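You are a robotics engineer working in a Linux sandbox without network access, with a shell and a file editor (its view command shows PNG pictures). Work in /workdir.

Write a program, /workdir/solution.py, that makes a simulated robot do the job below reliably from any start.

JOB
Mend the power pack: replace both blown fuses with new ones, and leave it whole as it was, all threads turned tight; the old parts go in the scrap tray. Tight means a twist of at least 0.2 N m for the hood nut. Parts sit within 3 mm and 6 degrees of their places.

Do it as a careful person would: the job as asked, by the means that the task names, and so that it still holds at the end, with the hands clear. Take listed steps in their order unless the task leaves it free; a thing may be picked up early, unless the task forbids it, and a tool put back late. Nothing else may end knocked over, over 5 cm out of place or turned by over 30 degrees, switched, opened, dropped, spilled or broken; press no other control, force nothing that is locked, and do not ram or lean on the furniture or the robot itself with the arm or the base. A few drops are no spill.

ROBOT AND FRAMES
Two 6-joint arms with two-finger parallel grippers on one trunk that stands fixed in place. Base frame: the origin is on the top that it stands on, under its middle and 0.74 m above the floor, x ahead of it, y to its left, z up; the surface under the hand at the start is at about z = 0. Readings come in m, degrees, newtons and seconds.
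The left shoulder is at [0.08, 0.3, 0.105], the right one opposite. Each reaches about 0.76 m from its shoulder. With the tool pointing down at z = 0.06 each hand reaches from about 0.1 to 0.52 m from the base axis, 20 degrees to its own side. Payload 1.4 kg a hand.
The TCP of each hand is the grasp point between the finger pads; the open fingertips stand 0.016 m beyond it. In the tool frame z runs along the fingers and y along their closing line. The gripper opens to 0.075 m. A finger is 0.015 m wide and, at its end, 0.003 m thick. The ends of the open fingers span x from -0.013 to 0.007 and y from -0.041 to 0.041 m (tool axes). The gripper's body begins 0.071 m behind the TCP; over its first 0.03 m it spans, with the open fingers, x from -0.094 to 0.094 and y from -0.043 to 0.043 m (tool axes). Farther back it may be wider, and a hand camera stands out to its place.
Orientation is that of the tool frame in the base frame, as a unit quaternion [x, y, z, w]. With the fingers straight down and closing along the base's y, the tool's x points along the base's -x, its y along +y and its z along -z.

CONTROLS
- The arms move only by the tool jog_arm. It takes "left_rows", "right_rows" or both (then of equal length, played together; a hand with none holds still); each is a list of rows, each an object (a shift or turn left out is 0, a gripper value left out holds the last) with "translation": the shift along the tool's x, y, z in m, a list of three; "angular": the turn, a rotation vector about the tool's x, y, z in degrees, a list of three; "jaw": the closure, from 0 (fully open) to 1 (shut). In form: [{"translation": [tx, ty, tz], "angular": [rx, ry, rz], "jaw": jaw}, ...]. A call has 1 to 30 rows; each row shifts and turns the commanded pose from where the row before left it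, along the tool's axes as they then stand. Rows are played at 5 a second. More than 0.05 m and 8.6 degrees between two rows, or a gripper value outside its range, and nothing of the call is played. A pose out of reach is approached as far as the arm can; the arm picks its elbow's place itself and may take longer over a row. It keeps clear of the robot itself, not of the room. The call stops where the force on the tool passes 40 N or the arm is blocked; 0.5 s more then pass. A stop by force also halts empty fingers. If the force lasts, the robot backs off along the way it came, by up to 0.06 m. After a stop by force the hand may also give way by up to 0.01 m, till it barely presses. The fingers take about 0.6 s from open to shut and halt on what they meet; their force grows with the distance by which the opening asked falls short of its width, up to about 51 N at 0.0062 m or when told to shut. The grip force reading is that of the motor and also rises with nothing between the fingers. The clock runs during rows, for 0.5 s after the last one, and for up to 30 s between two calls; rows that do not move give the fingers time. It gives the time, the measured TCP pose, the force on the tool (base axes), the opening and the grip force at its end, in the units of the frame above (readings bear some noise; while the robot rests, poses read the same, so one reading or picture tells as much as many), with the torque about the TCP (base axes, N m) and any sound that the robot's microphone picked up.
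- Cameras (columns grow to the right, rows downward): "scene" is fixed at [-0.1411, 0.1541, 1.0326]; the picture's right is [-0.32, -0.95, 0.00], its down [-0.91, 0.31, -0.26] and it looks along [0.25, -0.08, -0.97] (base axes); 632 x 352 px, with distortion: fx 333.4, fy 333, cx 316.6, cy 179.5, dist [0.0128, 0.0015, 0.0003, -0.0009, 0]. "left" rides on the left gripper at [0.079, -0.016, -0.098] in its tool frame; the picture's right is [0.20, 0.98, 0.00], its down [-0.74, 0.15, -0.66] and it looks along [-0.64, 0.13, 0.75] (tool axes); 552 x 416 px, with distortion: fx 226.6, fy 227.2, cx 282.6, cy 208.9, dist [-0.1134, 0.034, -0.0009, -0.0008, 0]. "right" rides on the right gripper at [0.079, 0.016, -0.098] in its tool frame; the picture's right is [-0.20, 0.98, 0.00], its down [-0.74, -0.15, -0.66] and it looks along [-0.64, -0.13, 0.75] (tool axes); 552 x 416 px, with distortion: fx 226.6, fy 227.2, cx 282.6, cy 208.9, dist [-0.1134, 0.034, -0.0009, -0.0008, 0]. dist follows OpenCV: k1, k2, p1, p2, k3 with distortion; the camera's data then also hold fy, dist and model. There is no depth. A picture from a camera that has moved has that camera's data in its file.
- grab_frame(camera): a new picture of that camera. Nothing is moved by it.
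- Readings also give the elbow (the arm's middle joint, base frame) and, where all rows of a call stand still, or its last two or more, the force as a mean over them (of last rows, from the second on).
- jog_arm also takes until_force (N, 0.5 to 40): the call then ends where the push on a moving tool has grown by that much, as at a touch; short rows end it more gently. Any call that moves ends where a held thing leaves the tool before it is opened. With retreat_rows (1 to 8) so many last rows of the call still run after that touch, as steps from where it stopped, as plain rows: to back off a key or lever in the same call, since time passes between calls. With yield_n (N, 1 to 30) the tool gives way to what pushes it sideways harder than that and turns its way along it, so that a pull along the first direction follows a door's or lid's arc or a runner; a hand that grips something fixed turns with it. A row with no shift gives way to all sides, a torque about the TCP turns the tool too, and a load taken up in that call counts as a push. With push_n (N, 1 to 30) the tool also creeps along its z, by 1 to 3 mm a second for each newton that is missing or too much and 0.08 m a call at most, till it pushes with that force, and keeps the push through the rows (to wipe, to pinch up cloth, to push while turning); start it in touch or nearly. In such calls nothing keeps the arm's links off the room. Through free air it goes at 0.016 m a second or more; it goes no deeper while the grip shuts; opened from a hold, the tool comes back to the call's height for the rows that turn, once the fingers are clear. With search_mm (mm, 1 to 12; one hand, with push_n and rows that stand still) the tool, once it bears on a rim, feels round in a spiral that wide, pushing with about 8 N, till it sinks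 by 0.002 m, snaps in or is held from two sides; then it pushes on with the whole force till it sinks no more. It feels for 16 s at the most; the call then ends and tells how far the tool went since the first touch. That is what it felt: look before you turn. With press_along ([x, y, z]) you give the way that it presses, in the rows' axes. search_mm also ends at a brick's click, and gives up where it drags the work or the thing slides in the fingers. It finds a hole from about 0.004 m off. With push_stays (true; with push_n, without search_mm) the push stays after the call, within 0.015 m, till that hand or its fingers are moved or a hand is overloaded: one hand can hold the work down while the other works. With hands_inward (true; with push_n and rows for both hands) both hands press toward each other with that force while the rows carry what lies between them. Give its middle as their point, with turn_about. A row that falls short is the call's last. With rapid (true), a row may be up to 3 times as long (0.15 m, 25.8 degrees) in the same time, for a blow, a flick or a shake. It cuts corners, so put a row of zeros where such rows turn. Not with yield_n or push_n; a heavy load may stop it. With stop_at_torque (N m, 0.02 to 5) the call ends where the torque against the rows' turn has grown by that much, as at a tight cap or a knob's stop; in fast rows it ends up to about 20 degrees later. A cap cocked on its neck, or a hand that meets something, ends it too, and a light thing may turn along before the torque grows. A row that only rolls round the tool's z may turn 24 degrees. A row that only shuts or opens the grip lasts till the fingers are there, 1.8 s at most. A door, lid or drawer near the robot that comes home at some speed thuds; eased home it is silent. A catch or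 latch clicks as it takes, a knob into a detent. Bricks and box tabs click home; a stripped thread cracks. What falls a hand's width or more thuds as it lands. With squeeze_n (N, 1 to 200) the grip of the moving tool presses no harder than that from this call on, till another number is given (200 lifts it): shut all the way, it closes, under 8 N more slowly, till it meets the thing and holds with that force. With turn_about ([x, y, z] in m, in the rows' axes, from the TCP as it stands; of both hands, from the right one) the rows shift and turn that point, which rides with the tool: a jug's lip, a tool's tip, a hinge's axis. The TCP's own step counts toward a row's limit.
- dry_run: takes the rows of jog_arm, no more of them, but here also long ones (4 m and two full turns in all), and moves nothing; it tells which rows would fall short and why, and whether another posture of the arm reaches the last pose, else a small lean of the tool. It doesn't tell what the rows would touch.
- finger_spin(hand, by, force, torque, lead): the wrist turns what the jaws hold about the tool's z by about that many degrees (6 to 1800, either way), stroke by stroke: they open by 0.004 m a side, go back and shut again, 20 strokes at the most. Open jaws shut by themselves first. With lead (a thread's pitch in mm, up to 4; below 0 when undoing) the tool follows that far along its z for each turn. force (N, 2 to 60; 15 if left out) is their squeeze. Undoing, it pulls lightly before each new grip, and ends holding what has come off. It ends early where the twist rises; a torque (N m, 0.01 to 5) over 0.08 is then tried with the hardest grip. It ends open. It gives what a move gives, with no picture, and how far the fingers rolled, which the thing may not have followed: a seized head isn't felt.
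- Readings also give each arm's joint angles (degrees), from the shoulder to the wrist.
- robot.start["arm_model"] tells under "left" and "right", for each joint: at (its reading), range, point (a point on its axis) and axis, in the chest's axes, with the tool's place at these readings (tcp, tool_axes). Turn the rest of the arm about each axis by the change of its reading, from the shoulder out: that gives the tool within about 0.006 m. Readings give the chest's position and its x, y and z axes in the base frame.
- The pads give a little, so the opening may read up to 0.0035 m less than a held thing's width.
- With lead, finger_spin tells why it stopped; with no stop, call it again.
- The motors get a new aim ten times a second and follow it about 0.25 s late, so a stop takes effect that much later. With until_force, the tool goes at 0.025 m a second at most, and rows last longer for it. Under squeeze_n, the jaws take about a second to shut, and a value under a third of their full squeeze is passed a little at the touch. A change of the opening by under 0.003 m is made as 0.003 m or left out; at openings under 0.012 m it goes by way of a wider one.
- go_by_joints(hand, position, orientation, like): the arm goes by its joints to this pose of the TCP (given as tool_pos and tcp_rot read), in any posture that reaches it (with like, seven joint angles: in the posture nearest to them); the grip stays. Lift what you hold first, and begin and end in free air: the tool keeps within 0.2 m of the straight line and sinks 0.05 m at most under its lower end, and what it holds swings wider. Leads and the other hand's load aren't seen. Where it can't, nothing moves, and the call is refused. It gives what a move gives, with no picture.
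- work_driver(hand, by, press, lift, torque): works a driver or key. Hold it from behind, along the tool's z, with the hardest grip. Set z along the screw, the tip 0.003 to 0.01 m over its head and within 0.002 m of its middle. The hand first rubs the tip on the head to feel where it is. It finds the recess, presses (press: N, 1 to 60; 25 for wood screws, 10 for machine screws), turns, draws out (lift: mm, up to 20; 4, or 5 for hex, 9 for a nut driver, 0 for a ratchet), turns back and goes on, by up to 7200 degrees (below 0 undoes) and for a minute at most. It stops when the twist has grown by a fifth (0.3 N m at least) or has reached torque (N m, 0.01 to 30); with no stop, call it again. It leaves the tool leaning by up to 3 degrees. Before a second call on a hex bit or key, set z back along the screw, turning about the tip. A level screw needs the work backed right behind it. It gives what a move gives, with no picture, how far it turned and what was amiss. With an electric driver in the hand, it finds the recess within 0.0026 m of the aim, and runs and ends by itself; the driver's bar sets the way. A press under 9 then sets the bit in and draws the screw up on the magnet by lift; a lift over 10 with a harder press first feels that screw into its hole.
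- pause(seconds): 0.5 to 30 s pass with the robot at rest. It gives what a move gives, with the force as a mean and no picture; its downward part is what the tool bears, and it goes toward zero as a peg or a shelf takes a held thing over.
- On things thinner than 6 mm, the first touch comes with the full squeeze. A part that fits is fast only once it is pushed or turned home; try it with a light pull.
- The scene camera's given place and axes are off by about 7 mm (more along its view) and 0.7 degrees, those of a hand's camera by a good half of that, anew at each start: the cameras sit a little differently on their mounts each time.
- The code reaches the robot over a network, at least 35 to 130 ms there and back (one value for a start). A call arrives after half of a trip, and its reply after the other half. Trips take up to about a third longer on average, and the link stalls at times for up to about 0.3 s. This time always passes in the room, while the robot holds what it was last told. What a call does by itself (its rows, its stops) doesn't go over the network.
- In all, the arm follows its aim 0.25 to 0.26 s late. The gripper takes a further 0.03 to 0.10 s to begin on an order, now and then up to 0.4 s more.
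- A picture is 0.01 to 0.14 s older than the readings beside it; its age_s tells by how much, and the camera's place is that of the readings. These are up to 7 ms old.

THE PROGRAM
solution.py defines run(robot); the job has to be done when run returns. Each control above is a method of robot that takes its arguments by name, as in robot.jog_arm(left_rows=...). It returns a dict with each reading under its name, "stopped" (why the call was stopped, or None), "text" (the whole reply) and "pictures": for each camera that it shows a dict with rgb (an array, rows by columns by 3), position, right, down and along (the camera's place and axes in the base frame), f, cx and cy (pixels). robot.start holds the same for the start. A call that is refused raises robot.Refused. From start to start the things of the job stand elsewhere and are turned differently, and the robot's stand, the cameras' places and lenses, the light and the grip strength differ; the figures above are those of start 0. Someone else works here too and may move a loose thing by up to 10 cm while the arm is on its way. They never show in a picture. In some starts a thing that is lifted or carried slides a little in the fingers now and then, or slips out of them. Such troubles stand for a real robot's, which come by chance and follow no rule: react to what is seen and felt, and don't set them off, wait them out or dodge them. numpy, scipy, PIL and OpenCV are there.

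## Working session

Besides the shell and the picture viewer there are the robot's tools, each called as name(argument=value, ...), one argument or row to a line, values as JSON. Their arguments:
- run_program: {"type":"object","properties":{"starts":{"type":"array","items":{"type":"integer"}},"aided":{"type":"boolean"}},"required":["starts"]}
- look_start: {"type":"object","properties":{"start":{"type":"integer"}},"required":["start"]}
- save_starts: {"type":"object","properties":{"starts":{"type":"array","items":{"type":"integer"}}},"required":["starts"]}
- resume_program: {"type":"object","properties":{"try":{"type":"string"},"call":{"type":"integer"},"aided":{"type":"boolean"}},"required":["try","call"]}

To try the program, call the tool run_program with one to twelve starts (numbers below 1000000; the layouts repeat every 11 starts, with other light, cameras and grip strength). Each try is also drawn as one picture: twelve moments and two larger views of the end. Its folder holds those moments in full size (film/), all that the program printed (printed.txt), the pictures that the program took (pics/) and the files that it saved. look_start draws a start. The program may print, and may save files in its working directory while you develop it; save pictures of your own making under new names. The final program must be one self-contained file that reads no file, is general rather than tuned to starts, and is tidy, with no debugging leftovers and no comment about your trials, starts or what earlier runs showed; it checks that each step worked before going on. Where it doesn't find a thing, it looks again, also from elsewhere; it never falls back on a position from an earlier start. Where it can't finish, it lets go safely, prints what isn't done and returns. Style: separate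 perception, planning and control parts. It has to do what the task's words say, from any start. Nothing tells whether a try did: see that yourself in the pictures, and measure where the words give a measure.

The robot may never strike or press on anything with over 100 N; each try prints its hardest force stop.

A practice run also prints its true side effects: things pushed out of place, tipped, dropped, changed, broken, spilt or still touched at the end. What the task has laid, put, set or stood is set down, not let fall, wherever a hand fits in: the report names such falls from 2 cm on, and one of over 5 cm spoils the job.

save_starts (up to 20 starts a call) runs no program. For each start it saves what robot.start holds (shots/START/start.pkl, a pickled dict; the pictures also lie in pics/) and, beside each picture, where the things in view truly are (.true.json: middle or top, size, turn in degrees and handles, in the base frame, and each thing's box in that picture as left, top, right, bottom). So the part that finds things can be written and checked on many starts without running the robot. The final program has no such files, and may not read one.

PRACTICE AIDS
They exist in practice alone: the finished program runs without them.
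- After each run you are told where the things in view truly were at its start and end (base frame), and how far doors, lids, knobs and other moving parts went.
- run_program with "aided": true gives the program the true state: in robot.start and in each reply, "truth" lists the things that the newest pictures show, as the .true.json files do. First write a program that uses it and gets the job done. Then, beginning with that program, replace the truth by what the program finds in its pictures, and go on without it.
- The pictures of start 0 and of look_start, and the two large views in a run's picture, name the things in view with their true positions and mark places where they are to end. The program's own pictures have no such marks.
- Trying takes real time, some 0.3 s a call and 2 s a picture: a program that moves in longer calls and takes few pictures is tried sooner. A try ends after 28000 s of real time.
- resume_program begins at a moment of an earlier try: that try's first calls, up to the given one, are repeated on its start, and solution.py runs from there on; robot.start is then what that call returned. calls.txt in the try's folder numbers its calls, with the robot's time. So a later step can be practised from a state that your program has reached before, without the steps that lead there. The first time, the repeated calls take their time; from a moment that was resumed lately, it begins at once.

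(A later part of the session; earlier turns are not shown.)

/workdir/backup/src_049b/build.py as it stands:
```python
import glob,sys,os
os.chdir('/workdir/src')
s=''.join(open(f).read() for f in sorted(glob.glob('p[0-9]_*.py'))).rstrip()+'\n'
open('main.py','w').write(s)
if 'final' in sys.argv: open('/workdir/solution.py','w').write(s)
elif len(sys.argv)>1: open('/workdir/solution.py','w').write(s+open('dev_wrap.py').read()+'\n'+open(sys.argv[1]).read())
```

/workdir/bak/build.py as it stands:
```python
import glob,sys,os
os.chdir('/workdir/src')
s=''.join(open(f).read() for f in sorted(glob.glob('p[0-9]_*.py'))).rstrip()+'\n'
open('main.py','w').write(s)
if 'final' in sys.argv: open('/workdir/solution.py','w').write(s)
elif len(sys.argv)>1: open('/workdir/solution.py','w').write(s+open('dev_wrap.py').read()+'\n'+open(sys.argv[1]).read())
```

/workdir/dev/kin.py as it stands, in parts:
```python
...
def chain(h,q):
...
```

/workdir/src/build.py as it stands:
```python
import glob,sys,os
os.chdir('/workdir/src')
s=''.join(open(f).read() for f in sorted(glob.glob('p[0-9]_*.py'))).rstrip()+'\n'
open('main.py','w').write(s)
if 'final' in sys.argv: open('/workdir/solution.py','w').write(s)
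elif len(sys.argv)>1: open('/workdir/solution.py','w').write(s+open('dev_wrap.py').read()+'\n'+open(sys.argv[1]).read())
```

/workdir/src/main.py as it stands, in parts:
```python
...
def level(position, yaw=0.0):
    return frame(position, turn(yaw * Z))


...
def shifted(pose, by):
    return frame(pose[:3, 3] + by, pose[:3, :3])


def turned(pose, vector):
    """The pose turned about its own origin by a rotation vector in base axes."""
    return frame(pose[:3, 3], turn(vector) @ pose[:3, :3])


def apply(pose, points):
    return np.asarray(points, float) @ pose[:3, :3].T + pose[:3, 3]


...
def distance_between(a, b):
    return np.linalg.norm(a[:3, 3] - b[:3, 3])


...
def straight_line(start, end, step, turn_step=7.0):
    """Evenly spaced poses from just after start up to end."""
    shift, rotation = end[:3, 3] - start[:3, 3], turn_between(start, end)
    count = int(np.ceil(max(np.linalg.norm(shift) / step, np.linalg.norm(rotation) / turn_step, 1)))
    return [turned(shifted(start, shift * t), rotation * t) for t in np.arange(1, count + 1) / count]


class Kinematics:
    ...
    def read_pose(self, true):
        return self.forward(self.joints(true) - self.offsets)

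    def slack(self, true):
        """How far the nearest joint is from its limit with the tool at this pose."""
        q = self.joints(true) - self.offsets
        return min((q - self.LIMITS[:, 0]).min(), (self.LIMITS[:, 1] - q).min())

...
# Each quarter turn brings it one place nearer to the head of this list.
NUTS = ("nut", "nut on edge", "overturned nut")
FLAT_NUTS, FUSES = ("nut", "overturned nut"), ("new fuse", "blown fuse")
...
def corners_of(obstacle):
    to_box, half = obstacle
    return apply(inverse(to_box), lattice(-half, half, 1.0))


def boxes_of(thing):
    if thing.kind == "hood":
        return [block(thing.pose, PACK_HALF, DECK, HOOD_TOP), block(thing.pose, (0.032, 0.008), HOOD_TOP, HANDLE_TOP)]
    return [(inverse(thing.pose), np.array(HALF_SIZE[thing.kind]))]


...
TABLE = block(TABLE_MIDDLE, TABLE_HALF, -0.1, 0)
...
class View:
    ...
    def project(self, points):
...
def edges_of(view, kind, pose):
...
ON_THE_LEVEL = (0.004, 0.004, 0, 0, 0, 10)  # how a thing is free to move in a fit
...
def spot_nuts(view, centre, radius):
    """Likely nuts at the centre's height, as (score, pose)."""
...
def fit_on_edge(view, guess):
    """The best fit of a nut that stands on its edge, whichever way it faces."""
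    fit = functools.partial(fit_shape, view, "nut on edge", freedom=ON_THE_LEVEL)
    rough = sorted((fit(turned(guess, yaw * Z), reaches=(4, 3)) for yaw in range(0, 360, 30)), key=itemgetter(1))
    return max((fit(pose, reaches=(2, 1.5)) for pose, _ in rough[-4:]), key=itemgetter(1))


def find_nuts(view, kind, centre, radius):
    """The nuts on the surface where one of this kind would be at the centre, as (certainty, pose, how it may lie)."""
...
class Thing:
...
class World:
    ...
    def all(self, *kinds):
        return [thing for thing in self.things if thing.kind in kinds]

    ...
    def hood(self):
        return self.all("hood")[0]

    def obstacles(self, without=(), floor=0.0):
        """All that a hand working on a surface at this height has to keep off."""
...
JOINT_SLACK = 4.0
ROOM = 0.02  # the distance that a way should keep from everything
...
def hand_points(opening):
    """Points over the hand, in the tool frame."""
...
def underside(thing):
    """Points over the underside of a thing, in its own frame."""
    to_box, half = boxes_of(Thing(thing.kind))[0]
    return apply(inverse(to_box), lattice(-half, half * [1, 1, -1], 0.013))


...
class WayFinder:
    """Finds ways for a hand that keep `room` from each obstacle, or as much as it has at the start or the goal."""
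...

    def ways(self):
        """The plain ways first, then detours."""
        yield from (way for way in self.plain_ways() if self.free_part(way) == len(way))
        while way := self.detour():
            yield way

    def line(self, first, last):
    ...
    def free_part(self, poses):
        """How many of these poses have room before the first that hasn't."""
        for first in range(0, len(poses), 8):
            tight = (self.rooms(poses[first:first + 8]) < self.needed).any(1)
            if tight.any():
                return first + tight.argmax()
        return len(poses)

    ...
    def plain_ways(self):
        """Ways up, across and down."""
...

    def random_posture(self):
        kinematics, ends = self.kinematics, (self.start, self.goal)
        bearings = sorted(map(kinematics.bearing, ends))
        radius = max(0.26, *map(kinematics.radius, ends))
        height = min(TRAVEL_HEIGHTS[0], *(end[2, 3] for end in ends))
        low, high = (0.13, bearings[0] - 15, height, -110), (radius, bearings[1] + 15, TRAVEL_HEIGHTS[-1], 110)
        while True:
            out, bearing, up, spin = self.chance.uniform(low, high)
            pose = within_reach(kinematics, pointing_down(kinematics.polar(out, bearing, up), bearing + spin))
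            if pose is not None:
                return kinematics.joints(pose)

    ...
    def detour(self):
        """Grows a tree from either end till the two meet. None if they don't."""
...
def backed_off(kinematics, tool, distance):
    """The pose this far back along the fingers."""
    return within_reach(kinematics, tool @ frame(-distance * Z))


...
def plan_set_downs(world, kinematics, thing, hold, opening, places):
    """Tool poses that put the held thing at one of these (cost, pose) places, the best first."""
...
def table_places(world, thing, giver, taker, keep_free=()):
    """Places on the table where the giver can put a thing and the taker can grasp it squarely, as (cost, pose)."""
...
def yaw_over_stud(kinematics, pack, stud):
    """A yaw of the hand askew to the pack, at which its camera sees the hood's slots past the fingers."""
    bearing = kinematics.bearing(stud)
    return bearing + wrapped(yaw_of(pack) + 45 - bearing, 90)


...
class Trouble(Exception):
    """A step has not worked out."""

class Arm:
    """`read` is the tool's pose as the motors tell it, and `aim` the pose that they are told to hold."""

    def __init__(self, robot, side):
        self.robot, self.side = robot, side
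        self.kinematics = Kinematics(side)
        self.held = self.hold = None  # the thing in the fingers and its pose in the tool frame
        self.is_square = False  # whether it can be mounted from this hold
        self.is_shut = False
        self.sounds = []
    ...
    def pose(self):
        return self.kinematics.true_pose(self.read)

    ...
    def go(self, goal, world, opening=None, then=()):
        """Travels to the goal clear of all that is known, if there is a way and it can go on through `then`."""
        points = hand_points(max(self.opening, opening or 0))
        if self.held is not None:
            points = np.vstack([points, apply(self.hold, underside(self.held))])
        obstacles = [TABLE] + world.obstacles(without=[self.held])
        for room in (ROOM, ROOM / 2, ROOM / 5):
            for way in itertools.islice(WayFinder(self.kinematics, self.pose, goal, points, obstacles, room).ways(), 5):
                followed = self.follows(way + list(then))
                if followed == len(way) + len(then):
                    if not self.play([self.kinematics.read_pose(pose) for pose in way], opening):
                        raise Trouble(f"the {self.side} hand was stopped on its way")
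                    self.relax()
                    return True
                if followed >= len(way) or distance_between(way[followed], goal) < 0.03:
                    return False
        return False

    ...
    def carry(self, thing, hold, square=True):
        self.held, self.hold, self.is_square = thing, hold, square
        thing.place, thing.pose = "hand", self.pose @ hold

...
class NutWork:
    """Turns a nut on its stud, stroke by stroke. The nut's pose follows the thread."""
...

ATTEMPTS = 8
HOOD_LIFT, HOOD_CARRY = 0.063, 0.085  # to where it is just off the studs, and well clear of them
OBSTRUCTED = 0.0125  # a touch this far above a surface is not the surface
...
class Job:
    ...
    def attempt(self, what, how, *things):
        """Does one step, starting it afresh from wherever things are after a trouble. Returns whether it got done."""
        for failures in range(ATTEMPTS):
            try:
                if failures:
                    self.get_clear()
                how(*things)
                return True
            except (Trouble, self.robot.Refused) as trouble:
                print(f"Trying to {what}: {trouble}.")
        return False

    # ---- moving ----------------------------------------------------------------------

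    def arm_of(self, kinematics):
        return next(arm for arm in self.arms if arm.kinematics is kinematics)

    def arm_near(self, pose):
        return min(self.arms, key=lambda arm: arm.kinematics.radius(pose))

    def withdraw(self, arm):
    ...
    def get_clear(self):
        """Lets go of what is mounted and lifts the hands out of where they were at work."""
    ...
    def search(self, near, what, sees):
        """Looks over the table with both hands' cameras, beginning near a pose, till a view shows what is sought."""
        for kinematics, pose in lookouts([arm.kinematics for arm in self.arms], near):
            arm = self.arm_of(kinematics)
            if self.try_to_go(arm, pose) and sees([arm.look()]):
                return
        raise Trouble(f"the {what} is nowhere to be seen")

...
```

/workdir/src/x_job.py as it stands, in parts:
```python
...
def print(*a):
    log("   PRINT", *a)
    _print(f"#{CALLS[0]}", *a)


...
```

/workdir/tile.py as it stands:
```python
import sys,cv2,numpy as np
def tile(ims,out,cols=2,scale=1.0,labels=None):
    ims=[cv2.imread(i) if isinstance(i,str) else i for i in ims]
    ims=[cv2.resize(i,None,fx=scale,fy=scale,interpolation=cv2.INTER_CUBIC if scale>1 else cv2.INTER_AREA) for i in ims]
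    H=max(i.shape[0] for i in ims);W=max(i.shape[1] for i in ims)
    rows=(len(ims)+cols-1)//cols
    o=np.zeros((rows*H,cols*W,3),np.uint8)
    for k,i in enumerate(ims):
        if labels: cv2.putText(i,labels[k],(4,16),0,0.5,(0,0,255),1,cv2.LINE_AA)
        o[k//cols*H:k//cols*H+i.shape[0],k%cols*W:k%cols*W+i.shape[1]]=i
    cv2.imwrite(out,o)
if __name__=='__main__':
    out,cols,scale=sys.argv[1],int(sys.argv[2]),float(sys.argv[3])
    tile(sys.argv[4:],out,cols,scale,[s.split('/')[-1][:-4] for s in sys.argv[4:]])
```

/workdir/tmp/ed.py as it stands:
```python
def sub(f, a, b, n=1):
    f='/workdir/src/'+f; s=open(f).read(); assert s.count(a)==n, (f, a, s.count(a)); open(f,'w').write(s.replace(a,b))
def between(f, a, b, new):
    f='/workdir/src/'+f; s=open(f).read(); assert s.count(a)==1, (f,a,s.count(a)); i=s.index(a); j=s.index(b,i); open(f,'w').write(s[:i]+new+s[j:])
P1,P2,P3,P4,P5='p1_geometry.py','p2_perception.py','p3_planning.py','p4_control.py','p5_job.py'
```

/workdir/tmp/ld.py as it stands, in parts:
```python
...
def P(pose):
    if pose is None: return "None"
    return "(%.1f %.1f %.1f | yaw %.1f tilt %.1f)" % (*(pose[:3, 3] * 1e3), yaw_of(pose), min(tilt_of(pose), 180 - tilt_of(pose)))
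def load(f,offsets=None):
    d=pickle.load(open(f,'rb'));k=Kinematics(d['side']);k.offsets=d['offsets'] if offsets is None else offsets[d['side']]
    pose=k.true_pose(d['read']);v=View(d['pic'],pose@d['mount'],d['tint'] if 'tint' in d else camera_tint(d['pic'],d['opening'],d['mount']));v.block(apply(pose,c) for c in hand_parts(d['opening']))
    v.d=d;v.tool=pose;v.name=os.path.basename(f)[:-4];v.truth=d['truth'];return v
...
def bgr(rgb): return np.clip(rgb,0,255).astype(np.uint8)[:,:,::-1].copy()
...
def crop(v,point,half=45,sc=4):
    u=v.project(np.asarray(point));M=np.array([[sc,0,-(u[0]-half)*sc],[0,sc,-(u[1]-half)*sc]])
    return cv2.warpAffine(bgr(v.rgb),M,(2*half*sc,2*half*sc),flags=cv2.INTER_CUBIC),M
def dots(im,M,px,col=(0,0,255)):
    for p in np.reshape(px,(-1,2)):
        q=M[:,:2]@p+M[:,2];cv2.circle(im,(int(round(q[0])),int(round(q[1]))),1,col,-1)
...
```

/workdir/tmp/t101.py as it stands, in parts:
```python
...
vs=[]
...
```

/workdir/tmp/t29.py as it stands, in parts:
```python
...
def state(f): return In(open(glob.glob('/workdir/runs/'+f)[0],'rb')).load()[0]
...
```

```bash
cd /workdir/tmp; cat > t110.py <<'E'
from ld import *
ims=[];lab=[]
for n in ('155_l_set_down','158_l_search','162_l_close_in','169_l_close_in'):
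    v=load(f'/workdir/runs/051_start55/{n}.pkl')
    pt=np.array((0.324,0.334,0.013))
    sp=spot_nuts(v,pt,0.05)
    print(n,[(round(s,2),P(p)) for s,p in sp])
    for c,p,k in find_nuts(v,'nut on edge',pt,0.05): print('   ',k,round(c,2),P(p))
    ims.append(cv2.resize(bgr(v.rgb),(480,360)));lab.append(n)
for n in ('155_l_set_down','158_l_search','162_l_close_in','169_l_close_in'):
    v=load(f'/workdir/runs/051_start55/{n}.pkl')
    im,M=crop(v,pt,60,4)
    p,s=fit_on_edge(v,level(pt,0))
    dots(im,M,v.project(apply(p,edges_of(v,'nut on edge',p)[:,0])));print(P(p),s)
    ims.append(cv2.resize(im[60:420],(480,360)));lab.append(n)
tile(ims,'a.png',4,1,lab)
E
python3 t110.py
```

```text
155_l_set_down [(np.float32(0.64), '(331.5 332.5 13.0 | yaw 0.0 tilt 0.0)'), (np.float32(0.56), '(291.0 332.5 13.0 | yaw 0.0 tilt 0.0)'), (np.float32(0.52), '(351.0 334.0 13.0 | yaw 0.0 tilt 0.0)'), (np.float32(0.51), '(312.0 331.0 13.0 | yaw 0.0 tilt 0.0)')]
    nut 0.27 (367.2 336.9 7.0 | yaw 15.2 tilt 0.0)
    overturned nut 0.31 (368.8 334.8 7.0 | yaw 3.8 tilt 0.0)
    nut on edge 0.28 (312.4 331.2 13.0 | yaw 130.5 tilt 0.0)
    nut 0.16 (309.8 332.0 7.0 | yaw 2.4 tilt 0.0)
    overturned nut 0.1 (313.3 331.5 7.0 | yaw 12.1 tilt 0.0)
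    nut on edge 0.28 (299.9 333.2 13.0 | yaw -61.3 tilt 0.0)
    nut 0.22 (370.5 336.0 7.0 | yaw 2.9 tilt 0.0)
    overturned nut 0.21 (371.1 336.1 7.0 | yaw -6.6 tilt 0.0)
    nut on edge 0.08 (354.8 332.5 13.0 | yaw 41.1 tilt 0.0)
    nut 0.05 (338.8 334.7 7.0 | yaw 6.4 tilt 0.0)
    overturned nut 0.07 (344.0 332.9 7.0 | yaw -0.0 tilt 0.0)
    nut on edge 0.44 (310.6 332.8 13.0 | yaw 4.6 tilt 0.0)
158_l_search [(np.float32(0.87), '(324.0 334.0 13.0 | yaw 0.0 tilt 0.0)')]
    nut 0.43 (322.1 334.2 7.0 | yaw 0.5 tilt 0.0)
    overturned nut 0.52 (325.8 335.3 7.0 | yaw -0.1 tilt 0.0)
    nut on edge 0.63 (324.0 333.8 13.0 | yaw 164.1 tilt 0.0)
162_l_close_in [(np.float32(0.48), '(321.0 334.0 13.0 | yaw 0.0 tilt 0.0)')]
    nut 0.18 (320.7 333.8 7.0 | yaw -7.0 tilt 0.0)
    overturned nut 0.19 (321.9 335.1 7.0 | yaw 4.6 tilt 0.0)
    nut on edge 0.62 (324.6 333.9 13.0 | yaw 179.1 tilt 0.0)
169_l_close_in [(np.float32(0.48), '(319.5 332.5 13.0 | yaw 0.0 tilt 0.0)')]
    nut 0.19 (320.1 331.9 7.0 | yaw 2.4 tilt 0.0)
    overturned nut 0.19 (320.6 332.2 7.0 | yaw 1.5 tilt 0.0)
    nut on edge 0.37 (320.1 331.9 13.0 | yaw -1.7 tilt 0.0)
(312.3 331.2 13.0 | yaw 130.6 tilt 0.0) 0.44954128440366975
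(324.0 333.8 13.0 | yaw 164.1 tilt 0.0) 0.782608695652174
(324.6 334.0 13.0 | yaw 179.2 tilt 0.0) 0.7702702702702703
(325.1 331.8 13.0 | yaw 178.2 tilt 0.0) 0.620253164556962
```

View /workdir/tmp/a.png

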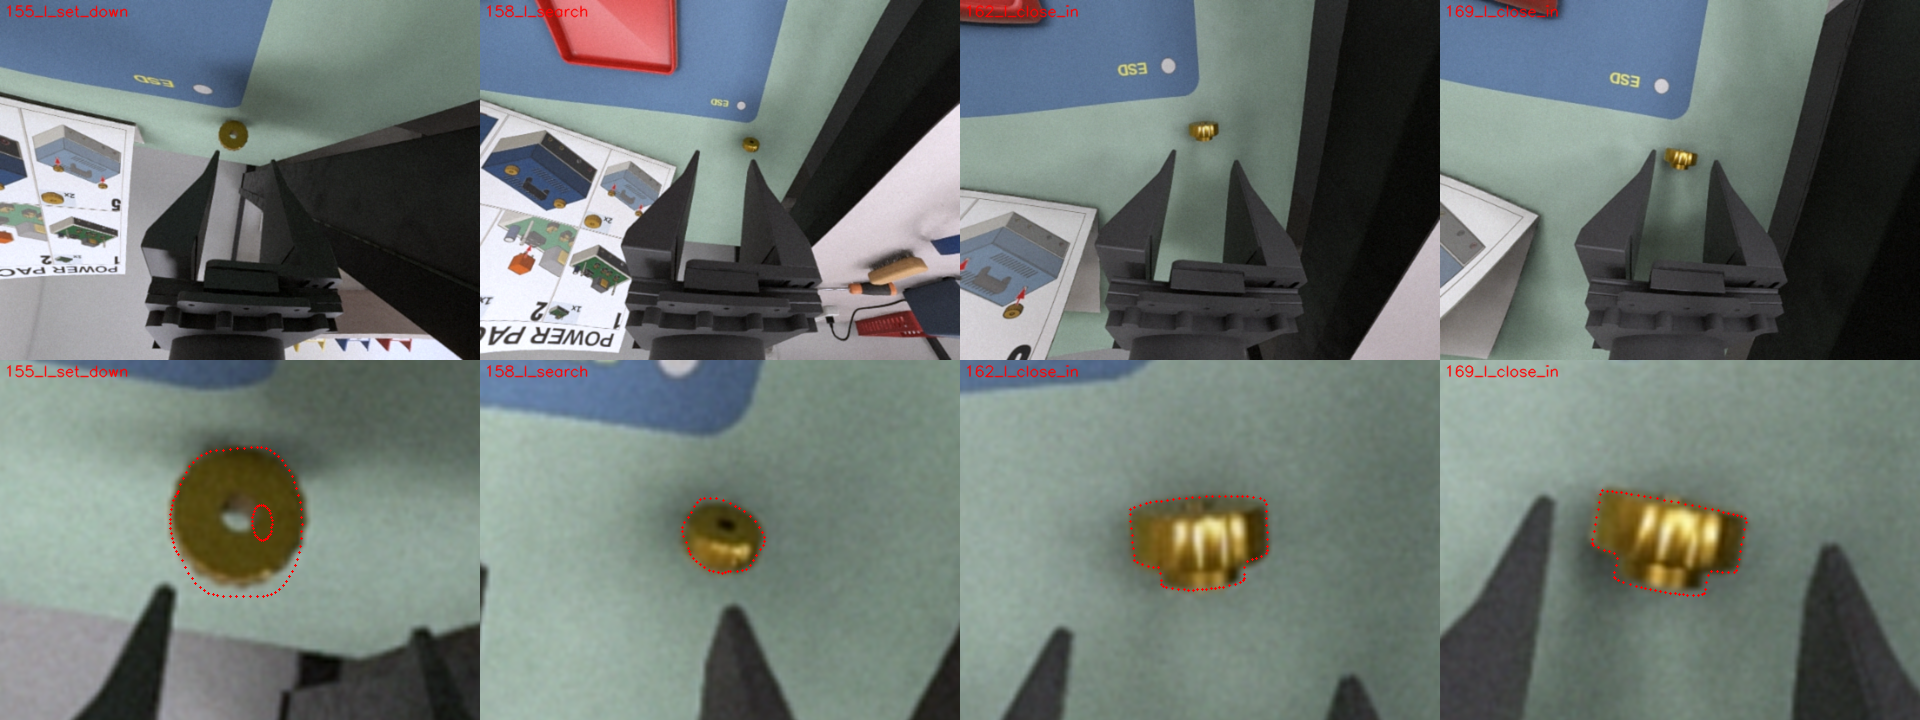

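```bash
cd /workdir/src; PYTHONPATH=/workdir/tmp python3 - <<'E'
from ed import *
between(P2,'def fit_on_edge(','def find_nuts(','''def fit_on_edge(view, guess):
    """The best fit of a nut that stands on its edge, whichever way it faces."""
    fit = functools.partial(fit_shape, view, "nut on edge", freedom=ON_THE_LEVEL)
    far = max(4, round(0.005 * view.lens[0, 0] / distance_between(view.pose, guess)))
    rough = [fit(turned(guess, yaw * Z), reaches=(far, far / 2, 3)) for yaw in range(0, 360, 30)]
    return max((fit(pose, reaches=(2, 1.5)) for pose, _ in sorted(rough, key=itemgetter(1))[-4:]), key=itemgetter(1))


''')
E
python3 build.py; cd ../tmp; python3 t110.py | grep -v "^    nut 0\|overturned"; cat t102.py
```

```text
155_l_set_down [(np.float32(0.64), '(331.5 332.5 13.0 | yaw 0.0 tilt 0.0)'), (np.float32(0.56), '(291.0 332.5 13.0 | yaw 0.0 tilt 0.0)'), (np.float32(0.52), '(351.0 334.0 13.0 | yaw 0.0 tilt 0.0)'), (np.float32(0.51), '(312.0 331.0 13.0 | yaw 0.0 tilt 0.0)')]
    nut on edge 0.32 (314.4 332.9 13.0 | yaw 178.5 tilt 0.0)
    nut on edge 0.29 (301.4 330.4 13.0 | yaw 66.6 tilt 0.0)
    nut on edge 0.2 (327.9 329.6 13.0 | yaw -79.5 tilt 0.0)
    nut on edge 0.44 (310.6 332.8 13.0 | yaw 4.7 tilt 0.0)
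158_l_search [(np.float32(0.87), '(324.0 334.0 13.0 | yaw 0.0 tilt 0.0)')]
    nut on edge 0.63 (323.9 333.7 13.0 | yaw 164.5 tilt 0.0)
162_l_close_in [(np.float32(0.48), '(321.0 334.0 13.0 | yaw 0.0 tilt 0.0)')]
    nut on edge 0.65 (324.5 333.9 13.0 | yaw 178.6 tilt 0.0)
169_l_close_in [(np.float32(0.48), '(319.5 332.5 13.0 | yaw 0.0 tilt 0.0)')]
    nut on edge 0.47 (325.1 331.8 13.0 | yaw 178.2 tilt 0.0)
(310.6 332.8 13.0 | yaw 4.5 tilt 0.0) 0.5851063829787234
(323.9 333.7 13.0 | yaw 164.5 tilt 0.0) 0.782608695652174
(324.6 333.9 13.0 | yaw 178.9 tilt 0.0) 0.7972972972972973
(325.1 331.8 13.0 | yaw 178.2 tilt 0.0) 0.620253164556962
from ld import *
import t101
from multiprocessing import Pool
cv2.setNumThreads(1)
S=pickle.load(open('nutset.p','rb'))
def one(a):
    if isinstance(a,int): v,pt,tilt,f=t101.vs[a],t101.pt,90,t101.vs[a].name
    else: f,pt,tilt=a;v=load(f)
    sp=spot_nuts(v,np.append(pt[:2],0.007),0.02)
    if not sp: return None
    s,g=sp[0];t=time.process_time()
    p1,s1=fit_shape(v,'nut',g,ON_THE_LEVEL);p2,s2=fit_shape(v,'overturned nut',g,ON_THE_LEVEL)
    e=v.at_height(g,0.013)
    fs=[fit_shape(v,'nut on edge',level(e[:3,3],y),ON_THE_LEVEL,(4,3)) for y in range(0,360,30)]
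    fs.sort(key=lambda f:-f[1]);p3,s3=max((fit_shape(v,'nut on edge',f[0],ON_THE_LEVEL,(2,1.5)) for f in fs[:4]),key=lambda f:f[1])
    sight=v.eye-p1[:3,3];th=np.degrees(np.arccos(sight[2]/np.linalg.norm(sight)))
    gr=np.log(v.smooth().sum(2)+20);spot=np.vstack([cylinder(0.001,0.007),cylinder(0.002,0.007)])
    d=[sample(gr,v.project(apply(p1,x)),9).mean() for x in (spot,spot+0.005*Z,cylinder(0.0095,0.007))]
    return tilt,th,np.linalg.norm(sight),s,s1,s2,s3,yaw_of(p3),d[0]-d[1],d[2]-min(d[:2]),time.process_time()-t,f
if __name__=='__main__':
    with Pool(2) as p: rows=[r for r in p.map(one,S[::2]+[s for s in S if s[2]>170]+list(range(len(t101.vs))),8) if r]
    pickle.dump(rows,open('rows2.p','wb'))
    for r in rows:
        if r[0]>10 or r[6]>r[4]-0.05: print('%3d th%2.0f d%.2f spot %.2f | up %.2f over %.2f edge %.2f yaw %4.0f | dd %5.2f hole %5.2f %.1fs %s'%(*r[:-1],r[-1][14:]))
    up=np.array([r[:-1] for r in rows if r[0]<10]);print(len(up),np.percentile(up[:,4]-up[:,6],[0,1,5,50]),np.percentile(up[:,9],[0,1,5,50]))
```

```bash
cd /workdir/tmp; cat > t111.py <<'E'
from ld import *
import t101
from multiprocessing import Pool
cv2.setNumThreads(1)
S=pickle.load(open('nutset.p','rb'))
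def one(a):
    if isinstance(a,int): v,pt,tilt,f=t101.vs[a],t101.pt,90,t101.vs[a].name
    else: f,pt,tilt=a;v=load(f)
    t=time.process_time()
    found=[x for x in find_nuts(v,'nut',np.append(pt[:2],0.007),0.02)]
    if not found: return None
    best={k:max([c for c,p,kk in found if kk==k]) for k in NUTS}
    sight=v.eye-pt;th=np.degrees(np.arccos(sight[2]/np.linalg.norm(sight)))
    return tilt,th,np.linalg.norm(sight),best['nut'],best['nut on edge'],best['overturned nut'],time.process_time()-t,f
if __name__=='__main__':
    with Pool(2) as p: rows=[r for r in p.map(one,S[::2]+[s for s in S if s[2]>170]+list(range(len(t101.vs))),8) if r]
    pickle.dump(rows,open('rows3.p','wb'))
    for r in rows:
        if r[0]>10 or max(r[4:6])>r[3]-0.02: print('%3d th%2.0f d%.2f | up %.2f edge %.2f over %.2f %.1fs %s'%(*r[:-1],r[-1][14:]))
    up=np.array([r[:-1] for r in rows if r[0]<10]);print(len(up),np.percentile(up[:,3]-up[:,4],[0,1,5,50]),np.percentile(up[:,3]-up[:,5],[0,1,5,50]))
E
timeout 570 python3 t111.py
```

```text
  0 th 4 d0.25 | up 0.76 edge 0.30 over 0.76 0.7s 045_start24/338_l_search.pkl
  0 th22 d0.27 | up 0.85 edge 0.38 over 0.84 0.7s 045_start24/366_l_search.pkl
  0 th13 d0.26 | up 0.93 edge 0.29 over 0.92 0.7s 045_start24/390_l_search.pkl
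180 th 6 d0.18 | up 0.64 edge 0.32 over 0.79 0.7s 045_start27/120_l_close_in.pkl
180 th10 d0.16 | up 0.66 edge 0.33 over 0.84 0.7s 045_start27/128_l_close_in.pkl
180 th60 d0.33 | up 0.23 edge 0.38 over 0.37 0.7s 045_start27/269_l_tray_unmoved.pkl
180 th17 d0.26 | up 0.51 edge 0.50 over 0.68 0.7s 045_start28/201_r_search.pkl
180 th25 d0.28 | up 0.62 edge 0.46 over 0.79 0.7s 045_start28/236_r_search.pkl
180 th 8 d0.25 | up 0.57 edge 0.46 over 0.45 0.7s 045_start28/244_r_search.pkl
180 th24 d0.28 | up 0.62 edge 0.46 over 0.81 0.7s 045_start28/253_r_search.pkl
180 th45 d0.26 | up 0.60 edge 0.42 over 0.82 0.7s 045_start28/345_l_look_at_pack.pkl
  0 th 7 d0.25 | up 0.91 edge 0.26 over 0.91 0.7s 045_start29/293_l_search.pkl
  0 th28 d0.19 | up 0.66 edge 0.41 over 0.67 0.7s 045_start30/121_l_set_down.pkl
  0 th60 d0.32 | up 0.45 edge 0.28 over 0.45 0.6s 045_start30/249_l_set_down.pkl
  0 th25 d0.28 | up 0.76 edge 0.48 over 0.75 0.7s 045_start31/296_l_search.pkl
  0 th24 d0.28 | up 0.82 edge 0.47 over 0.85 0.7s 045_start31/308_l_search.pkl
  0 th26 d0.28 | up 0.75 edge 0.43 over 0.76 0.7s 045_start31/318_l_search.pkl
  0 th18 d0.27 | up 0.82 edge 0.38 over 0.89 0.7s 045_start31/385_l_search.pkl
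  0 th26 d0.28 | up 0.73 edge 0.45 over 0.76 0.6s 045_start31/401_l_search.pkl
  0 th27 d0.29 | up 0.66 edge 0.47 over 0.79 0.7s 046_start42/284_l_search.pkl
  0 th39 d0.16 | up 0.09 edge 0.28 over 0.42 0.7s 046_start42/348_l_close_in.pkl
  0 th57 d0.30 | up 0.22 edge 0.38 over 0.30 1.3s 048_start51/527_l_experiment.pkl
  0 th57 d0.30 | up 0.25 edge 0.36 over 0.31 1.2s 048_start51/579_l_look_at_pack.pkl
  0 th56 d0.30 | up 0.24 edge 0.36 over 0.28 2.0s 048_start51/675_l_look_at_pack.pkl
  0 th57 d0.31 | up 0.25 edge 0.43 over 0.27 1.9s 048_start51/841_l_experiment.pkl
  0 th57 d0.30 | up 0.21 edge 0.34 over 0.29 1.9s 048_start51/975_l_experiment.pkl
  0 th33 d0.14 | up 0.73 edge 0.32 over 0.72 0.8s 048_start53/308_l_close_in.pkl
  0 th60 d0.31 | up 0.22 edge 0.29 over 0.46 0.6s 049_start57/262_l_set_down.pkl
  0 th40 d0.16 | up 0.59 edge 0.32 over 0.61 0.8s 049_start58/356_r_close_in.pkl
  0 th58 d0.31 | up 0.35 edge 0.31 over 0.40 0.7s 049_start60/373_l_look_at_pack.pkl
  0 th32 d0.31 | up 0.12 edge 0.36 over 0.10 0.7s 049_start61/203_r_remove_hood.pkl
  0 th32 d0.32 | up 0.42 edge 0.47 over 0.25 0.7s 049_start61/401_r_fit_hood.pkl
  0 th28 d0.11 | up 0.39 edge 0.38 over 0.39 0.8s 049_start62/350_l_take_hold.pkl
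180 th 6 d0.18 | up 0.64 edge 0.32 over 0.79 0.7s 045_start27/120_l_close_in.pkl
180 th 6 d0.18 | up 0.66 edge 0.28 over 0.81 0.7s 045_start27/124_l_close_in.pkl
180 th10 d0.16 | up 0.66 edge 0.33 over 0.84 0.7s 045_start27/128_l_close_in.pkl
180 th60 d0.33 | up 0.23 edge 0.38 over 0.37 0.7s 045_start27/269_l_tray_unmoved.pkl
180 th61 d0.33 | up 0.32 edge 0.37 over 0.36 0.7s 045_start27/275_l_set_down.pkl
180 th 7 d0.26 | up 0.60 edge 0.40 over 0.49 0.7s 045_start28/195_r_search.pkl
180 th17 d0.26 | up 0.51 edge 0.50 over 0.68 0.7s 045_start28/201_r_search.pkl
180 th21 d0.27 | up 0.49 edge 0.52 over 0.71 0.7s 045_start28/232_r_search.pkl
180 th25 d0.28 | up 0.62 edge 0.46 over 0.79 0.7s 045_start28/236_r_search.pkl
180 th 5 d0.18 | up 0.44 edge 0.27 over 0.35 0.7s 045_start28/240_r_close_in.pkl
180 th 8 d0.25 | up 0.57 edge 0.46 over 0.45 0.7s 045_start28/244_r_search.pkl
180 th21 d0.27 | up 0.51 edge 0.46 over 0.74 0.7s 045_start28/250_r_search.pkl
180 th24 d0.28 | up 0.62 edge 0.46 over 0.81 0.7s 045_start28/253_r_search.pkl
180 th44 d0.27 | up 0.56 edge 0.41 over 0.79 0.7s 045_start28/342_l_look_at_pack.pkl
180 th45 d0.26 | up 0.60 edge 0.42 over 0.82 0.7s 045_start28/345_l_look_at_pack.pkl
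 90 th28 d0.28 | up 0.39 edge 0.82 over 0.40 0.6s 
 90 th23 d0.27 | up 0.25 edge 0.61 over 0.27 0.6s 
 90 th17 d0.26 | up 0.24 edge 0.72 over 0.19 0.6s 
 90 th16 d0.26 | up 0.17 edge 0.71 over 0.19 0.6s 
 90 th28 d0.28 | up 0.21 edge 0.56 over 0.14 0.6s 
 90 th28 d0.28 | up 0.27 edge 0.73 over 0.24 0.6s 
 90 th24 d0.27 | up 0.38 edge 0.83 over 0.40 0.6s 
 90 th28 d0.28 | up 0.51 edge 0.83 over 0.46 0.6s 
 90 th27 d0.18 | up 0.34 edge 0.71 over 0.25 0.6s 
 90 th23 d0.27 | up 0.18 edge 0.50 over 0.28 0.6s 
 90 th29 d0.28 | up 0.18 edge 0.52 over 0.19 0.6s 
 90 th16 d0.26 | up 0.17 edge 0.68 over 0.19 0.6s 
 90 th28 d0.28 | up 0.39 edge 0.82 over 0.45 0.6s 
 90 th29 d0.29 | up 0.50 edge 0.83 over 0.51 0.6s 
 90 th18 d0.26 | up 0.23 edge 0.70 over 0.28 0.6s 
 90 th24 d0.27 | up 0.41 edge 0.85 over 0.44 0.6s 
 90 th13 d0.26 | up 0.13 edge 0.65 over 0.18 0.7s 
 90 th28 d0.28 | up 0.23 edge 0.75 over 0.25 0.6s 
396 [-0.241  -0.1305  0.1344  0.3634] [-0.3235 -0.0792  0.0101  0.2205]
```

```bash
cd /workdir/src; PYTHONPATH=/workdir/tmp python3 - <<'E'
from ed import *
sub(P3,'''    def ways(self):
        """The plain ways first, then detours."""
        yield from (way for way in self.plain_ways() if self.free_part(way) == len(way))
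        while way := self.detour():
            yield way
''','''    def ways(self, low):
        """The plain ways first, then detours; each after a lowered form of it if low ways are wanted."""
        plain = (way for way in self.plain_ways() if self.free_part(way) == len(way))
        for way in itertools.islice(itertools.chain(plain, iter(self.detour, None)), 5):
            yield from (self.lowered(way), way) if low else (way,)
''')
sub(P3,'''    def random_posture(self):''','''    def lowest_under(self, pose):
        """The height to which the hand can sink from a pose with full room, and not below both ends of the way."""
        depth = max(0.0, pose[2, 3] - min(self.start[2, 3], self.goal[2, 3]))
        sunk = [pose] + straight_line(pose, shifted(pose, -depth * Z), 0.01)
        rooms, slacks = self.rooms(sunk), np.array([self.kinematics.slack(pose) for pose in sunk])
        free = (rooms >= np.minimum(ROOM, rooms[0])).all(1) & (slacks >= min(JOINT_SLACK, slacks[0]))
        return sunk[free.cumprod().sum() - 1][2, 3]

    def lowered(self, way):
        """The way as near the ground as there is room for, so that what slips out of the fingers doesn't fall far."""
        heights = [self.start[2, 3], *map(self.lowest_under, way[:-1]), self.goal[2, 3]]
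        poses = [shifted(pose, min(0.0, max(heights[i:i + 3]) - pose[2, 3]) * Z) for i, pose in enumerate(way[:-1])]
        legs = [(a, b) for a, b in zip([self.start] + poses, poses + [self.goal]) if not np.allclose(a, b)]
        return [pose for a, b in legs for pose in straight_line(a, b, self.step, 7.7)] or way

    def random_posture(self):''')
sub(P4,'''        for room in (ROOM, ROOM / 2, ROOM / 5):
            for way in itertools.islice(WayFinder(self.kinematics, self.pose, goal, points, obstacles, room).ways(), 5):
''','''        low = self.held is not None and self.held.kind != "hood"
        for room in (ROOM, ROOM / 2, ROOM / 5):
            for way in WayFinder(self.kinematics, self.pose, goal, points, obstacles, room).ways(low):
''')
sub(P4,'''class Arm:
''','''class NotFound(Trouble):
    """A search of the whole table has been in vain."""


class Arm:
''')
sub(P5,'''raise Trouble(f"the {what} is nowhere to be seen")''','''raise NotFound(f"the {what} is nowhere to be seen")''')
between(P5,'''        for failures in range(ATTEMPTS):
            try:''','''    # ---- moving''','''        troubles = []
        while len(troubles) < ATTEMPTS and troubles.count(NotFound) < SEARCHES:
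            try:
                if troubles:
                    self.get_clear()
                how(*things)
                return True
            except (Trouble, self.robot.Refused) as trouble:
                print(f"Trying to {what}: {trouble}.")
                troubles.append(type(trouble))
        return False

''')
sub(P5,'ATTEMPTS = 8\n','ATTEMPTS, SEARCHES = 8, 2  # for one step\n')
E
python3 build.py; cat ../tmp/t29.py
```

```text
from ld import *
import main
class Refused(Exception): pass
class In(pickle.Unpickler):
    def persistent_load(self,key): return None if key=='robot' else getattr(main,key)
def state(f): return In(open(glob.glob('/workdir/runs/'+f)[0],'rb')).load()[0]
if __name__=='__main__':
    job=state('039_start7/step6*');w=job.world;ims=[]
    for n in sorted(glob.glob('/workdir/runs/039_start7/*tray_unmoved.pkl'))[:2]:
        v=load(n).behind(w.screens());plan=Plan.around(np.array([0.19,0.155,0.011]),0.12,0.001);rgb,seen=plan.lay_out(v)
        ims+=[bgr(rgb*(0.4+0.6*seen[...,None])),np.dstack([(redness(rgb)*255).astype(np.uint8)]*3)]
    print(P(w.tray));tile(ims,'a.png',4,1)
```

```bash
cd /workdir/tmp; cat > t112.py <<'E'
from t29 import *
def show(arm,w,goal,tag):
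    points=np.vstack([hand_points(0.04),apply(arm.hold,underside(arm.held))]);obst=[TABLE]+w.obstacles(without=[arm.held])
    t=time.process_time()
    ways=list(itertools.islice(WayFinder(arm.kinematics,arm.pose,goal,points,obst,ROOM).ways(True),2))
    print(tag,'%.1fs'%(time.process_time()-t))
    for way in ways: print('   ',' '.join('(%.0f %.0f %.0f)'%tuple((p@arm.hold)[:3,3]*1e3) for p in way))
for run in ('049_start55','049_start57','049_start60'):
  for i in (0,1):
    job=state(run+'/step%d_*'%(3+i));w=job.world;nut=job.nuts[i];arm=job.arm_near(nut.pose)
    work=NutWork(arm,nut,nut.pose[:3,3]+0.006*Z)
    start=work.tool(work.high,0.028);arm.read=arm.kinematics.read_pose(start);arm.carry(nut,work.hold)
    lifter=job.arm_near(w.pack).kinematics
    keep=[part for _,pose in table_places(w,job.hood,lifter,lifter)[:1] for part in boxes_of(Thing('hood',pose))]
    tool=plan_set_downs(w,arm.kinematics,nut,arm.hold,0.038,table_places(w,nut,arm.kinematics,arm.kinematics,keep))[0]
    goal=backed_off(arm.kinematics,tool,0.05)
    show(arm,w,goal,run+' park '+arm.side)
    arm.read=arm.kinematics.read_pose(backed_off(arm.kinematics,tool,0.04));show(arm,w,shifted(work.tool(yaw_over_stud(arm.kinematics,w.pack,start)),0.03*Z),'back')
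E
python3 t112.py
```

```text
049_start55 park left 0.1s
    (159 31 128) (181 50 126) (200 72 123) (209 84 109) (217 96 95) (224 109 76) (232 122 57) (244 149 57) (253 177 57) (260 205 57) (264 234 57) (265 263 57) (264 292 57) (260 320 57)
    (159 31 128) (181 50 126) (200 72 123) (217 96 121) (232 122 118) (244 149 115) (253 177 112) (260 205 110) (264 234 107) (265 263 104) (264 292 101) (260 320 98) (260 320 78) (260 320 57)
back 0.1s
    (268 301 47) (274 280 47) (278 258 47) (279 236 47) (279 213 47) (275 190 47) (269 166 57) (261 143 57) (250 121 57) (237 99 57) (231 93 75) (226 86 94) (221 79 112) (203 60 118) (182 42 123) (160 27 128) (136 13 133)
    (268 301 53) (274 280 60) (278 258 66) (279 236 72) (279 213 78) (275 190 84) (269 166 90) (261 143 96) (250 121 101) (237 99 107) (221 79 112) (203 60 118) (182 42 123) (160 27 128) (136 13 133)
049_start55 park right 0.6s
    (109 -124 142) (87 -122 142) (64 -123 125) (41 -127 125) (20 -135 116) (13 -139 97) (7 -143 77) (0 -146 58) (-18 -160 58) (-33 -176 58) (-41 -164 58) (-44 -151 58) (-43 -140 57) (-39 -130 57) (-31 -123 57) (-20 -120 57)
    (109 -124 142) (87 -122 153) (64 -123 164) (41 -127 174) (20 -135 184) (0 -146 193) (-18 -160 202) (-33 -176 211) (-41 -164 189) (-44 -151 165) (-43 -140 139) (-39 -130 112) (-31 -123 85) (-20 -120 57)
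back 0.5s
    (-20 -119 47) (-21 -119 47) (-21 -118 47) (-21 -117 47) (-21 -117 48) (-22 -116 48) (-22 -116 48) (-11 -114 48) (-1 -112 48) (9 -112 48) (14 -111 63) (19 -111 78) (23 -111 97) (28 -111 117) (37 -112 117) (46 -112 126) (54 -113 126) (62 -114 126) (70 -115 126) (78 -116 126) (86 -117 127) (94 -118 127) (101 -120 137) (109 -121 138) (117 -123 138) (125 -124 138) (133 -126 138) (133 -127 136) (132 -128 137) (132 -129 137) (131 -131 133)
    (-20 -119 73) (-21 -119 99) (-21 -118 125) (-21 -117 151) (-21 -117 177) (-22 -116 203) (-22 -116 229) (-11 -114 228) (-1 -112 227) (9 -112 226) (19 -111 226) (28 -111 225) (37 -112 225) (46 -112 224) (54 -113 224) (62 -114 224) (70 -115 224) (78 -116 224) (86 -117 225) (94 -118 225) (101 -120 225) (109 -121 226) (117 -123 227) (125 -124 228) (133 -126 229) (133 -127 205) (132 -128 181) (132 -129 157) (131 -131 133)
049_start57 park left 0.1s
    (155 26 128) (176 40 126) (196 56 123) (214 75 121) (220 81 100) (225 88 78) (231 95 57) (246 117 57) (260 140 57) (272 165 57) (282 190 57) (290 217 57) (295 244 57) (299 272 57) (300 300 57)
    (155 26 128) (176 40 126) (196 56 123) (214 75 121) (231 95 118) (246 117 116) (260 140 113) (272 165 111) (282 190 108) (290 217 106) (295 244 103) (299 272 101) (300 300 98) (300 300 78) (300 300 57)
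back 0.1s
    (304 277 47) (305 253 47) (304 228 47) (300 204 47) (294 180 47) (285 156 47) (273 133 57) (259 111 57) (251 100 65) (243 90 74) (234 80 91) (225 71 109) (205 53 115) (182 38 121) (159 24 127) (133 13 133)
    (304 277 53) (305 253 59) (304 228 66) (300 204 72) (294 180 78) (285 156 84) (273 133 90) (259 111 97) (243 90 103) (225 71 109) (205 53 115) (182 38 121) (159 24 127) (133 13 133)
049_start57 park right 0.1s
    (134 -131 138) (109 -123 138) (83 -118 138) (70 -118 129) (57 -118 120) (30 -121 120) (22 -123 99) (13 -126 78) (4 -128 57) (-20 -139 57) (-20 -140 57) (-20 -140 57) (-20 -140 57)
    (134 -131 138) (109 -123 138) (83 -118 138) (57 -118 138) (30 -121 138) (4 -128 138) (-20 -139 138) (-20 -140 111) (-20 -140 84) (-20 -140 57)
back 0.3s
    (-20 -139 47) (-21 -139 47) (-21 -138 47) (-21 -138 47) (-12 -135 47) (-3 -133 47) (5 -132 47) (14 -131 47) (22 -130 47) (29 -130 76) (33 -130 95) (37 -130 114) (44 -130 123) (51 -130 123) (57 -130 123) (64 -131 123) (70 -131 123) (76 -131 123) (82 -132 123) (88 -132 123) (94 -132 124) (100 -131 133) (106 -131 133) (113 -131 134) (120 -131 134) (127 -131 134) (135 -131 134) (134 -131 134) (134 -132 133)
    (-20 -139 76) (-21 -139 105) (-21 -138 134) (-21 -138 163) (-12 -135 163) (-3 -133 163) (5 -132 162) (14 -131 162) (22 -130 162) (29 -130 162) (37 -130 162) (44 -130 161) (51 -130 161) (57 -130 161) (64 -131 161) (70 -131 161) (76 -131 161) (82 -132 161) (88 -132 161) (94 -132 162) (100 -131 162) (106 -131 162) (113 -131 162) (120 -131 162) (127 -131 163) (135 -131 163) (134 -131 148) (134 -132 133)
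049_start60 park left 0.2s
    (145 14 137) (145 13 137) (167 27 134) (188 43 134) (207 61 124) (226 81 115) (234 92 95) (242 103 76) (249 115 90) (257 127 105) (263 139 119) (270 152 133) (280 178 133) (289 205 133) (295 233 133) (298 248 119) (300 262 105) (300 277 81) (301 291 57) (301 320 57) (301 320 57) (300 320 57) (300 320 57) (300 320 57)
    (145 14 147) (145 13 163) (167 27 163) (188 43 163) (207 61 163) (226 81 162) (242 103 162) (257 127 162) (270 152 162) (280 178 162) (289 205 162) (295 233 162) (300 262 162) (301 291 163) (301 320 163) (301 320 137) (300 320 110) (300 320 84) (300 320 57)
back 0.2s
    (300 320 47) (300 320 47) (301 320 47) (301 320 47) (305 296 47) (306 288 73) (307 280 99) (307 271 125) (307 259 135) (307 246 145) (304 221 145) (299 196 154) (291 171 154) (281 147 154) (275 135 140) (268 123 125) (261 112 111) (253 101 96) (244 91 106) (236 80 115) (216 60 125) (194 43 134) (170 27 134) (145 13 134) (145 14 133)
    (300 320 76) (300 320 105) (301 320 134) (301 320 163) (305 296 163) (307 271 164) (307 246 164) (304 221 164) (299 196 164) (291 171 164) (281 147 164) (268 123 164) (253 101 164) (236 80 164) (216 60 164) (194 43 164) (170 27 163) (145 13 163) (145 14 133)
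049_start60 park right 0.2s
    (148 -129 135) (149 -128 138) (158 -126 141) (167 -124 141) (177 -123 136) (186 -121 136) (196 -120 127) (206 -119 121) (216 -118 121) (226 -118 121) (237 -117 121) (247 -117 117) (258 -118 106) (264 -118 91) (269 -118 76) (281 -119 57) (280 -120 57) (280 -120 57) (280 -120 57)
    (148 -129 135) (149 -128 138) (158 -126 141) (167 -124 144) (177 -123 146) (186 -121 147) (196 -120 148) (206 -119 149) (216 -118 149) (226 -118 148) (237 -117 147) (247 -117 146) (258 -118 144) (269 -118 141) (281 -119 138) (280 -120 111) (280 -120 84) (280 -120 57)
back 0.1s
    (280 -120 47) (280 -120 47) (280 -120 47) (281 -119 75) (269 -120 98) (257 -120 122) (233 -121 122) (211 -123 122) (189 -124 130) (168 -127 130) (148 -129 133) (148 -130 133)
    (280 -120 70) (280 -120 93) (280 -120 115) (281 -119 138) (257 -120 139) (233 -121 140) (211 -123 141) (189 -124 140) (168 -127 139) (148 -129 138) (148 -130 133)
```

```bash
cd /workdir/src; PYTHONPATH=/workdir/tmp python3 - <<'E'
from ed import *
between(P3,'''        heights = [self.start[2, 3], *map(''','''        legs = [''','''        heights = np.array([self.start[2, 3], *map(self.lowest_under, way[:-1]), self.goal[2, 3]])
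        arch = np.minimum(np.maximum.accumulate(heights)[2:], np.maximum.accumulate(heights[::-1])[::-1][:-2])
        poses = [shifted(pose, min(0.0, height - pose[2, 3]) * Z) for pose, height in zip(way, arch)]
''')
E
python3 build.py; cd ../tmp; python3 t112.py | tail -12; grep -n "slipped\|nowhere" ../runs/050_start110/printed.txt | head -5; cat > t113.py <<'E'
from t29 import *
ims=[];lab=[]
def px(p): return (int((0.6-p[1])/0.003),int((0.5-p[0])/0.003))
for s in range(55,66):
    job=state('049_start%d/step6_*'%s);w=job.world
    im=bgr(w.table.rgb.transpose(1,0,2)[::-1,::-1])
    for o in [TABLE]+w.obstacles():
        c=corners_of(o);cv2.polylines(im,[cv2.convexHull(np.array([px(p) for p in c]))],True,(255,255,255),1)
    for n in job.nuts: cv2.circle(im,px(n.pose[:3,3]),6,(0,0,255),2)
    print(s%11,[P(n.pose) for n in job.nuts],P(job.hood.pose))
    ims.append(im);lab.append(str(s%11))
tile(ims,'a.png',4,1,lab)
E
python3 t113.py
```

```text
049_start60 park left 0.2s
    (145 14 137) (145 13 137) (167 27 134) (188 43 134) (207 61 133) (226 81 133) (242 103 133) (257 127 133) (270 152 133) (280 178 133) (289 205 133) (295 233 133) (298 248 119) (300 262 105) (300 277 81) (301 291 57) (301 320 57) (301 320 57) (300 320 57) (300 320 57) (300 320 57)
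    (145 14 147) (145 13 163) (167 27 163) (188 43 163) (207 61 163) (226 81 162) (242 103 162) (257 127 162) (270 152 162) (280 178 162) (289 205 162) (295 233 162) (300 262 162) (301 291 163) (301 320 163) (301 320 137) (300 320 110) (300 320 84) (300 320 57)
back 0.2s
    (300 320 47) (300 320 47) (301 320 47) (301 320 47) (305 296 47) (306 288 73) (307 280 99) (307 271 125) (307 259 135) (307 246 145) (304 221 145) (299 196 154) (291 171 154) (281 147 154) (275 135 144) (268 123 134) (253 101 134) (236 80 134) (216 60 134) (194 43 134) (170 27 134) (145 13 134) (145 14 133)
    (300 320 76) (300 320 105) (301 320 134) (301 320 163) (305 296 163) (307 271 164) (307 246 164) (304 221 164) (299 196 164) (291 171 164) (281 147 164) (268 123 164) (253 101 164) (236 80 164) (216 60 164) (194 43 164) (170 27 163) (145 13 163) (145 14 133)
049_start60 park right 0.2s
    (148 -129 135) (149 -128 138) (158 -126 141) (167 -124 141) (177 -123 136) (186 -121 136) (196 -120 127) (206 -119 121) (216 -118 121) (226 -118 121) (237 -117 121) (247 -117 117) (258 -118 106) (264 -118 91) (269 -118 76) (281 -119 57) (280 -120 57) (280 -120 57) (280 -120 57)
    (148 -129 135) (149 -128 138) (158 -126 141) (167 -124 144) (177 -123 146) (186 -121 147) (196 -120 148) (206 -119 149) (216 -118 149) (226 -118 148) (237 -117 147) (247 -117 146) (258 -118 144) (269 -118 141) (281 -119 138) (280 -120 111) (280 -120 84) (280 -120 57)
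back 0.1s
    (280 -120 47) (280 -120 47) (280 -120 47) (281 -119 75) (269 -120 98) (257 -120 122) (233 -121 122) (211 -123 122) (189 -124 130) (168 -127 130) (148 -129 133) (148 -130 133)
    (280 -120 70) (280 -120 93) (280 -120 115) (281 -119 138) (257 -120 139) (233 -121 140) (211 -123 141) (189 -124 140) (168 -127 139) (148 -129 138) (148 -130 133)
1:Trying to take the second nut off: the nut slipped out of the fingers.
2:Trying to take the second nut off: the nut is nowhere to be seen.
3:Trying to take the second nut off: the nut is nowhere to be seen.
4:Trying to take the second nut off: the nut is nowhere to be seen.
5:Trying to take the second nut off: the nut is nowhere to be seen.
0 ['(254.1 319.2 7.0 | yaw -179.9 tilt 0.0)', '(-21.1 -120.1 7.0 | yaw 0.1 tilt 0.0)'] (277.5 -364.3 -46.0 | yaw -1.2 tilt 0.0)
1 ['(276.2 321.3 7.0 | yaw -180.0 tilt 0.0)', '(215.4 -223.3 7.0 | yaw -149.9 tilt 0.0)'] (216.1 -441.6 -46.0 | yaw -30.5 tilt 0.0)
2 ['(294.7 300.7 7.0 | yaw -179.8 tilt 0.0)', '(-19.3 -139.4 7.0 | yaw 30.0 tilt 0.0)'] (238.3 -364.1 -46.0 | yaw -89.9 tilt 0.0)
3 ['(275.6 322.0 7.0 | yaw -180.0 tilt 0.0)', '(257.8 -138.9 7.0 | yaw -180.0 tilt 0.0)'] (219.4 -340.3 -46.0 | yaw -89.8 tilt 0.0)
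4 ['(252.5 320.8 7.0 | yaw -179.7 tilt 0.0)', '(197.0 -221.7 7.0 | yaw -179.9 tilt 0.0)'] (237.1 -380.6 -46.0 | yaw -0.6 tilt 0.0)
5 ['(294.7 322.1 7.0 | yaw -179.8 tilt 0.0)', '(281.7 -128.0 7.0 | yaw -89.8 tilt 0.0)'] (277.4 -318.7 -46.0 | yaw -59.8 tilt 0.0)
6 ['(272.2 320.8 7.0 | yaw -179.8 tilt 0.0)', '(277.2 -141.5 7.0 | yaw -149.9 tilt 0.0)'] (257.8 -340.6 -46.0 | yaw -0.3 tilt 0.0)
7 ['(255.1 320.4 7.0 | yaw -179.7 tilt 0.0)', '(-20.6 -119.4 7.0 | yaw -0.3 tilt 0.0)'] (215.8 -361.8 -46.0 | yaw -90.2 tilt 0.0)
8 ['(253.0 322.0 7.0 | yaw -179.8 tilt 0.0)', '(-21.7 -122.7 7.0 | yaw -0.1 tilt 0.0)'] (220.8 -282.6 -46.0 | yaw 90.0 tilt 0.0)
9 ['(275.9 322.3 7.0 | yaw 180.0 tilt 0.0)', '(-20.8 -120.2 7.0 | yaw 0.2 tilt 0.0)'] (218.8 -281.3 -46.0 | yaw 90.1 tilt 0.0)
10 ['(274.5 321.1 7.0 | yaw 179.9 tilt 0.0)', '(-18.8 -120.8 7.0 | yaw 0.2 tilt 0.0)'] (275.6 -381.5 -46.0 | yaw -0.6 tilt 0.0)
```

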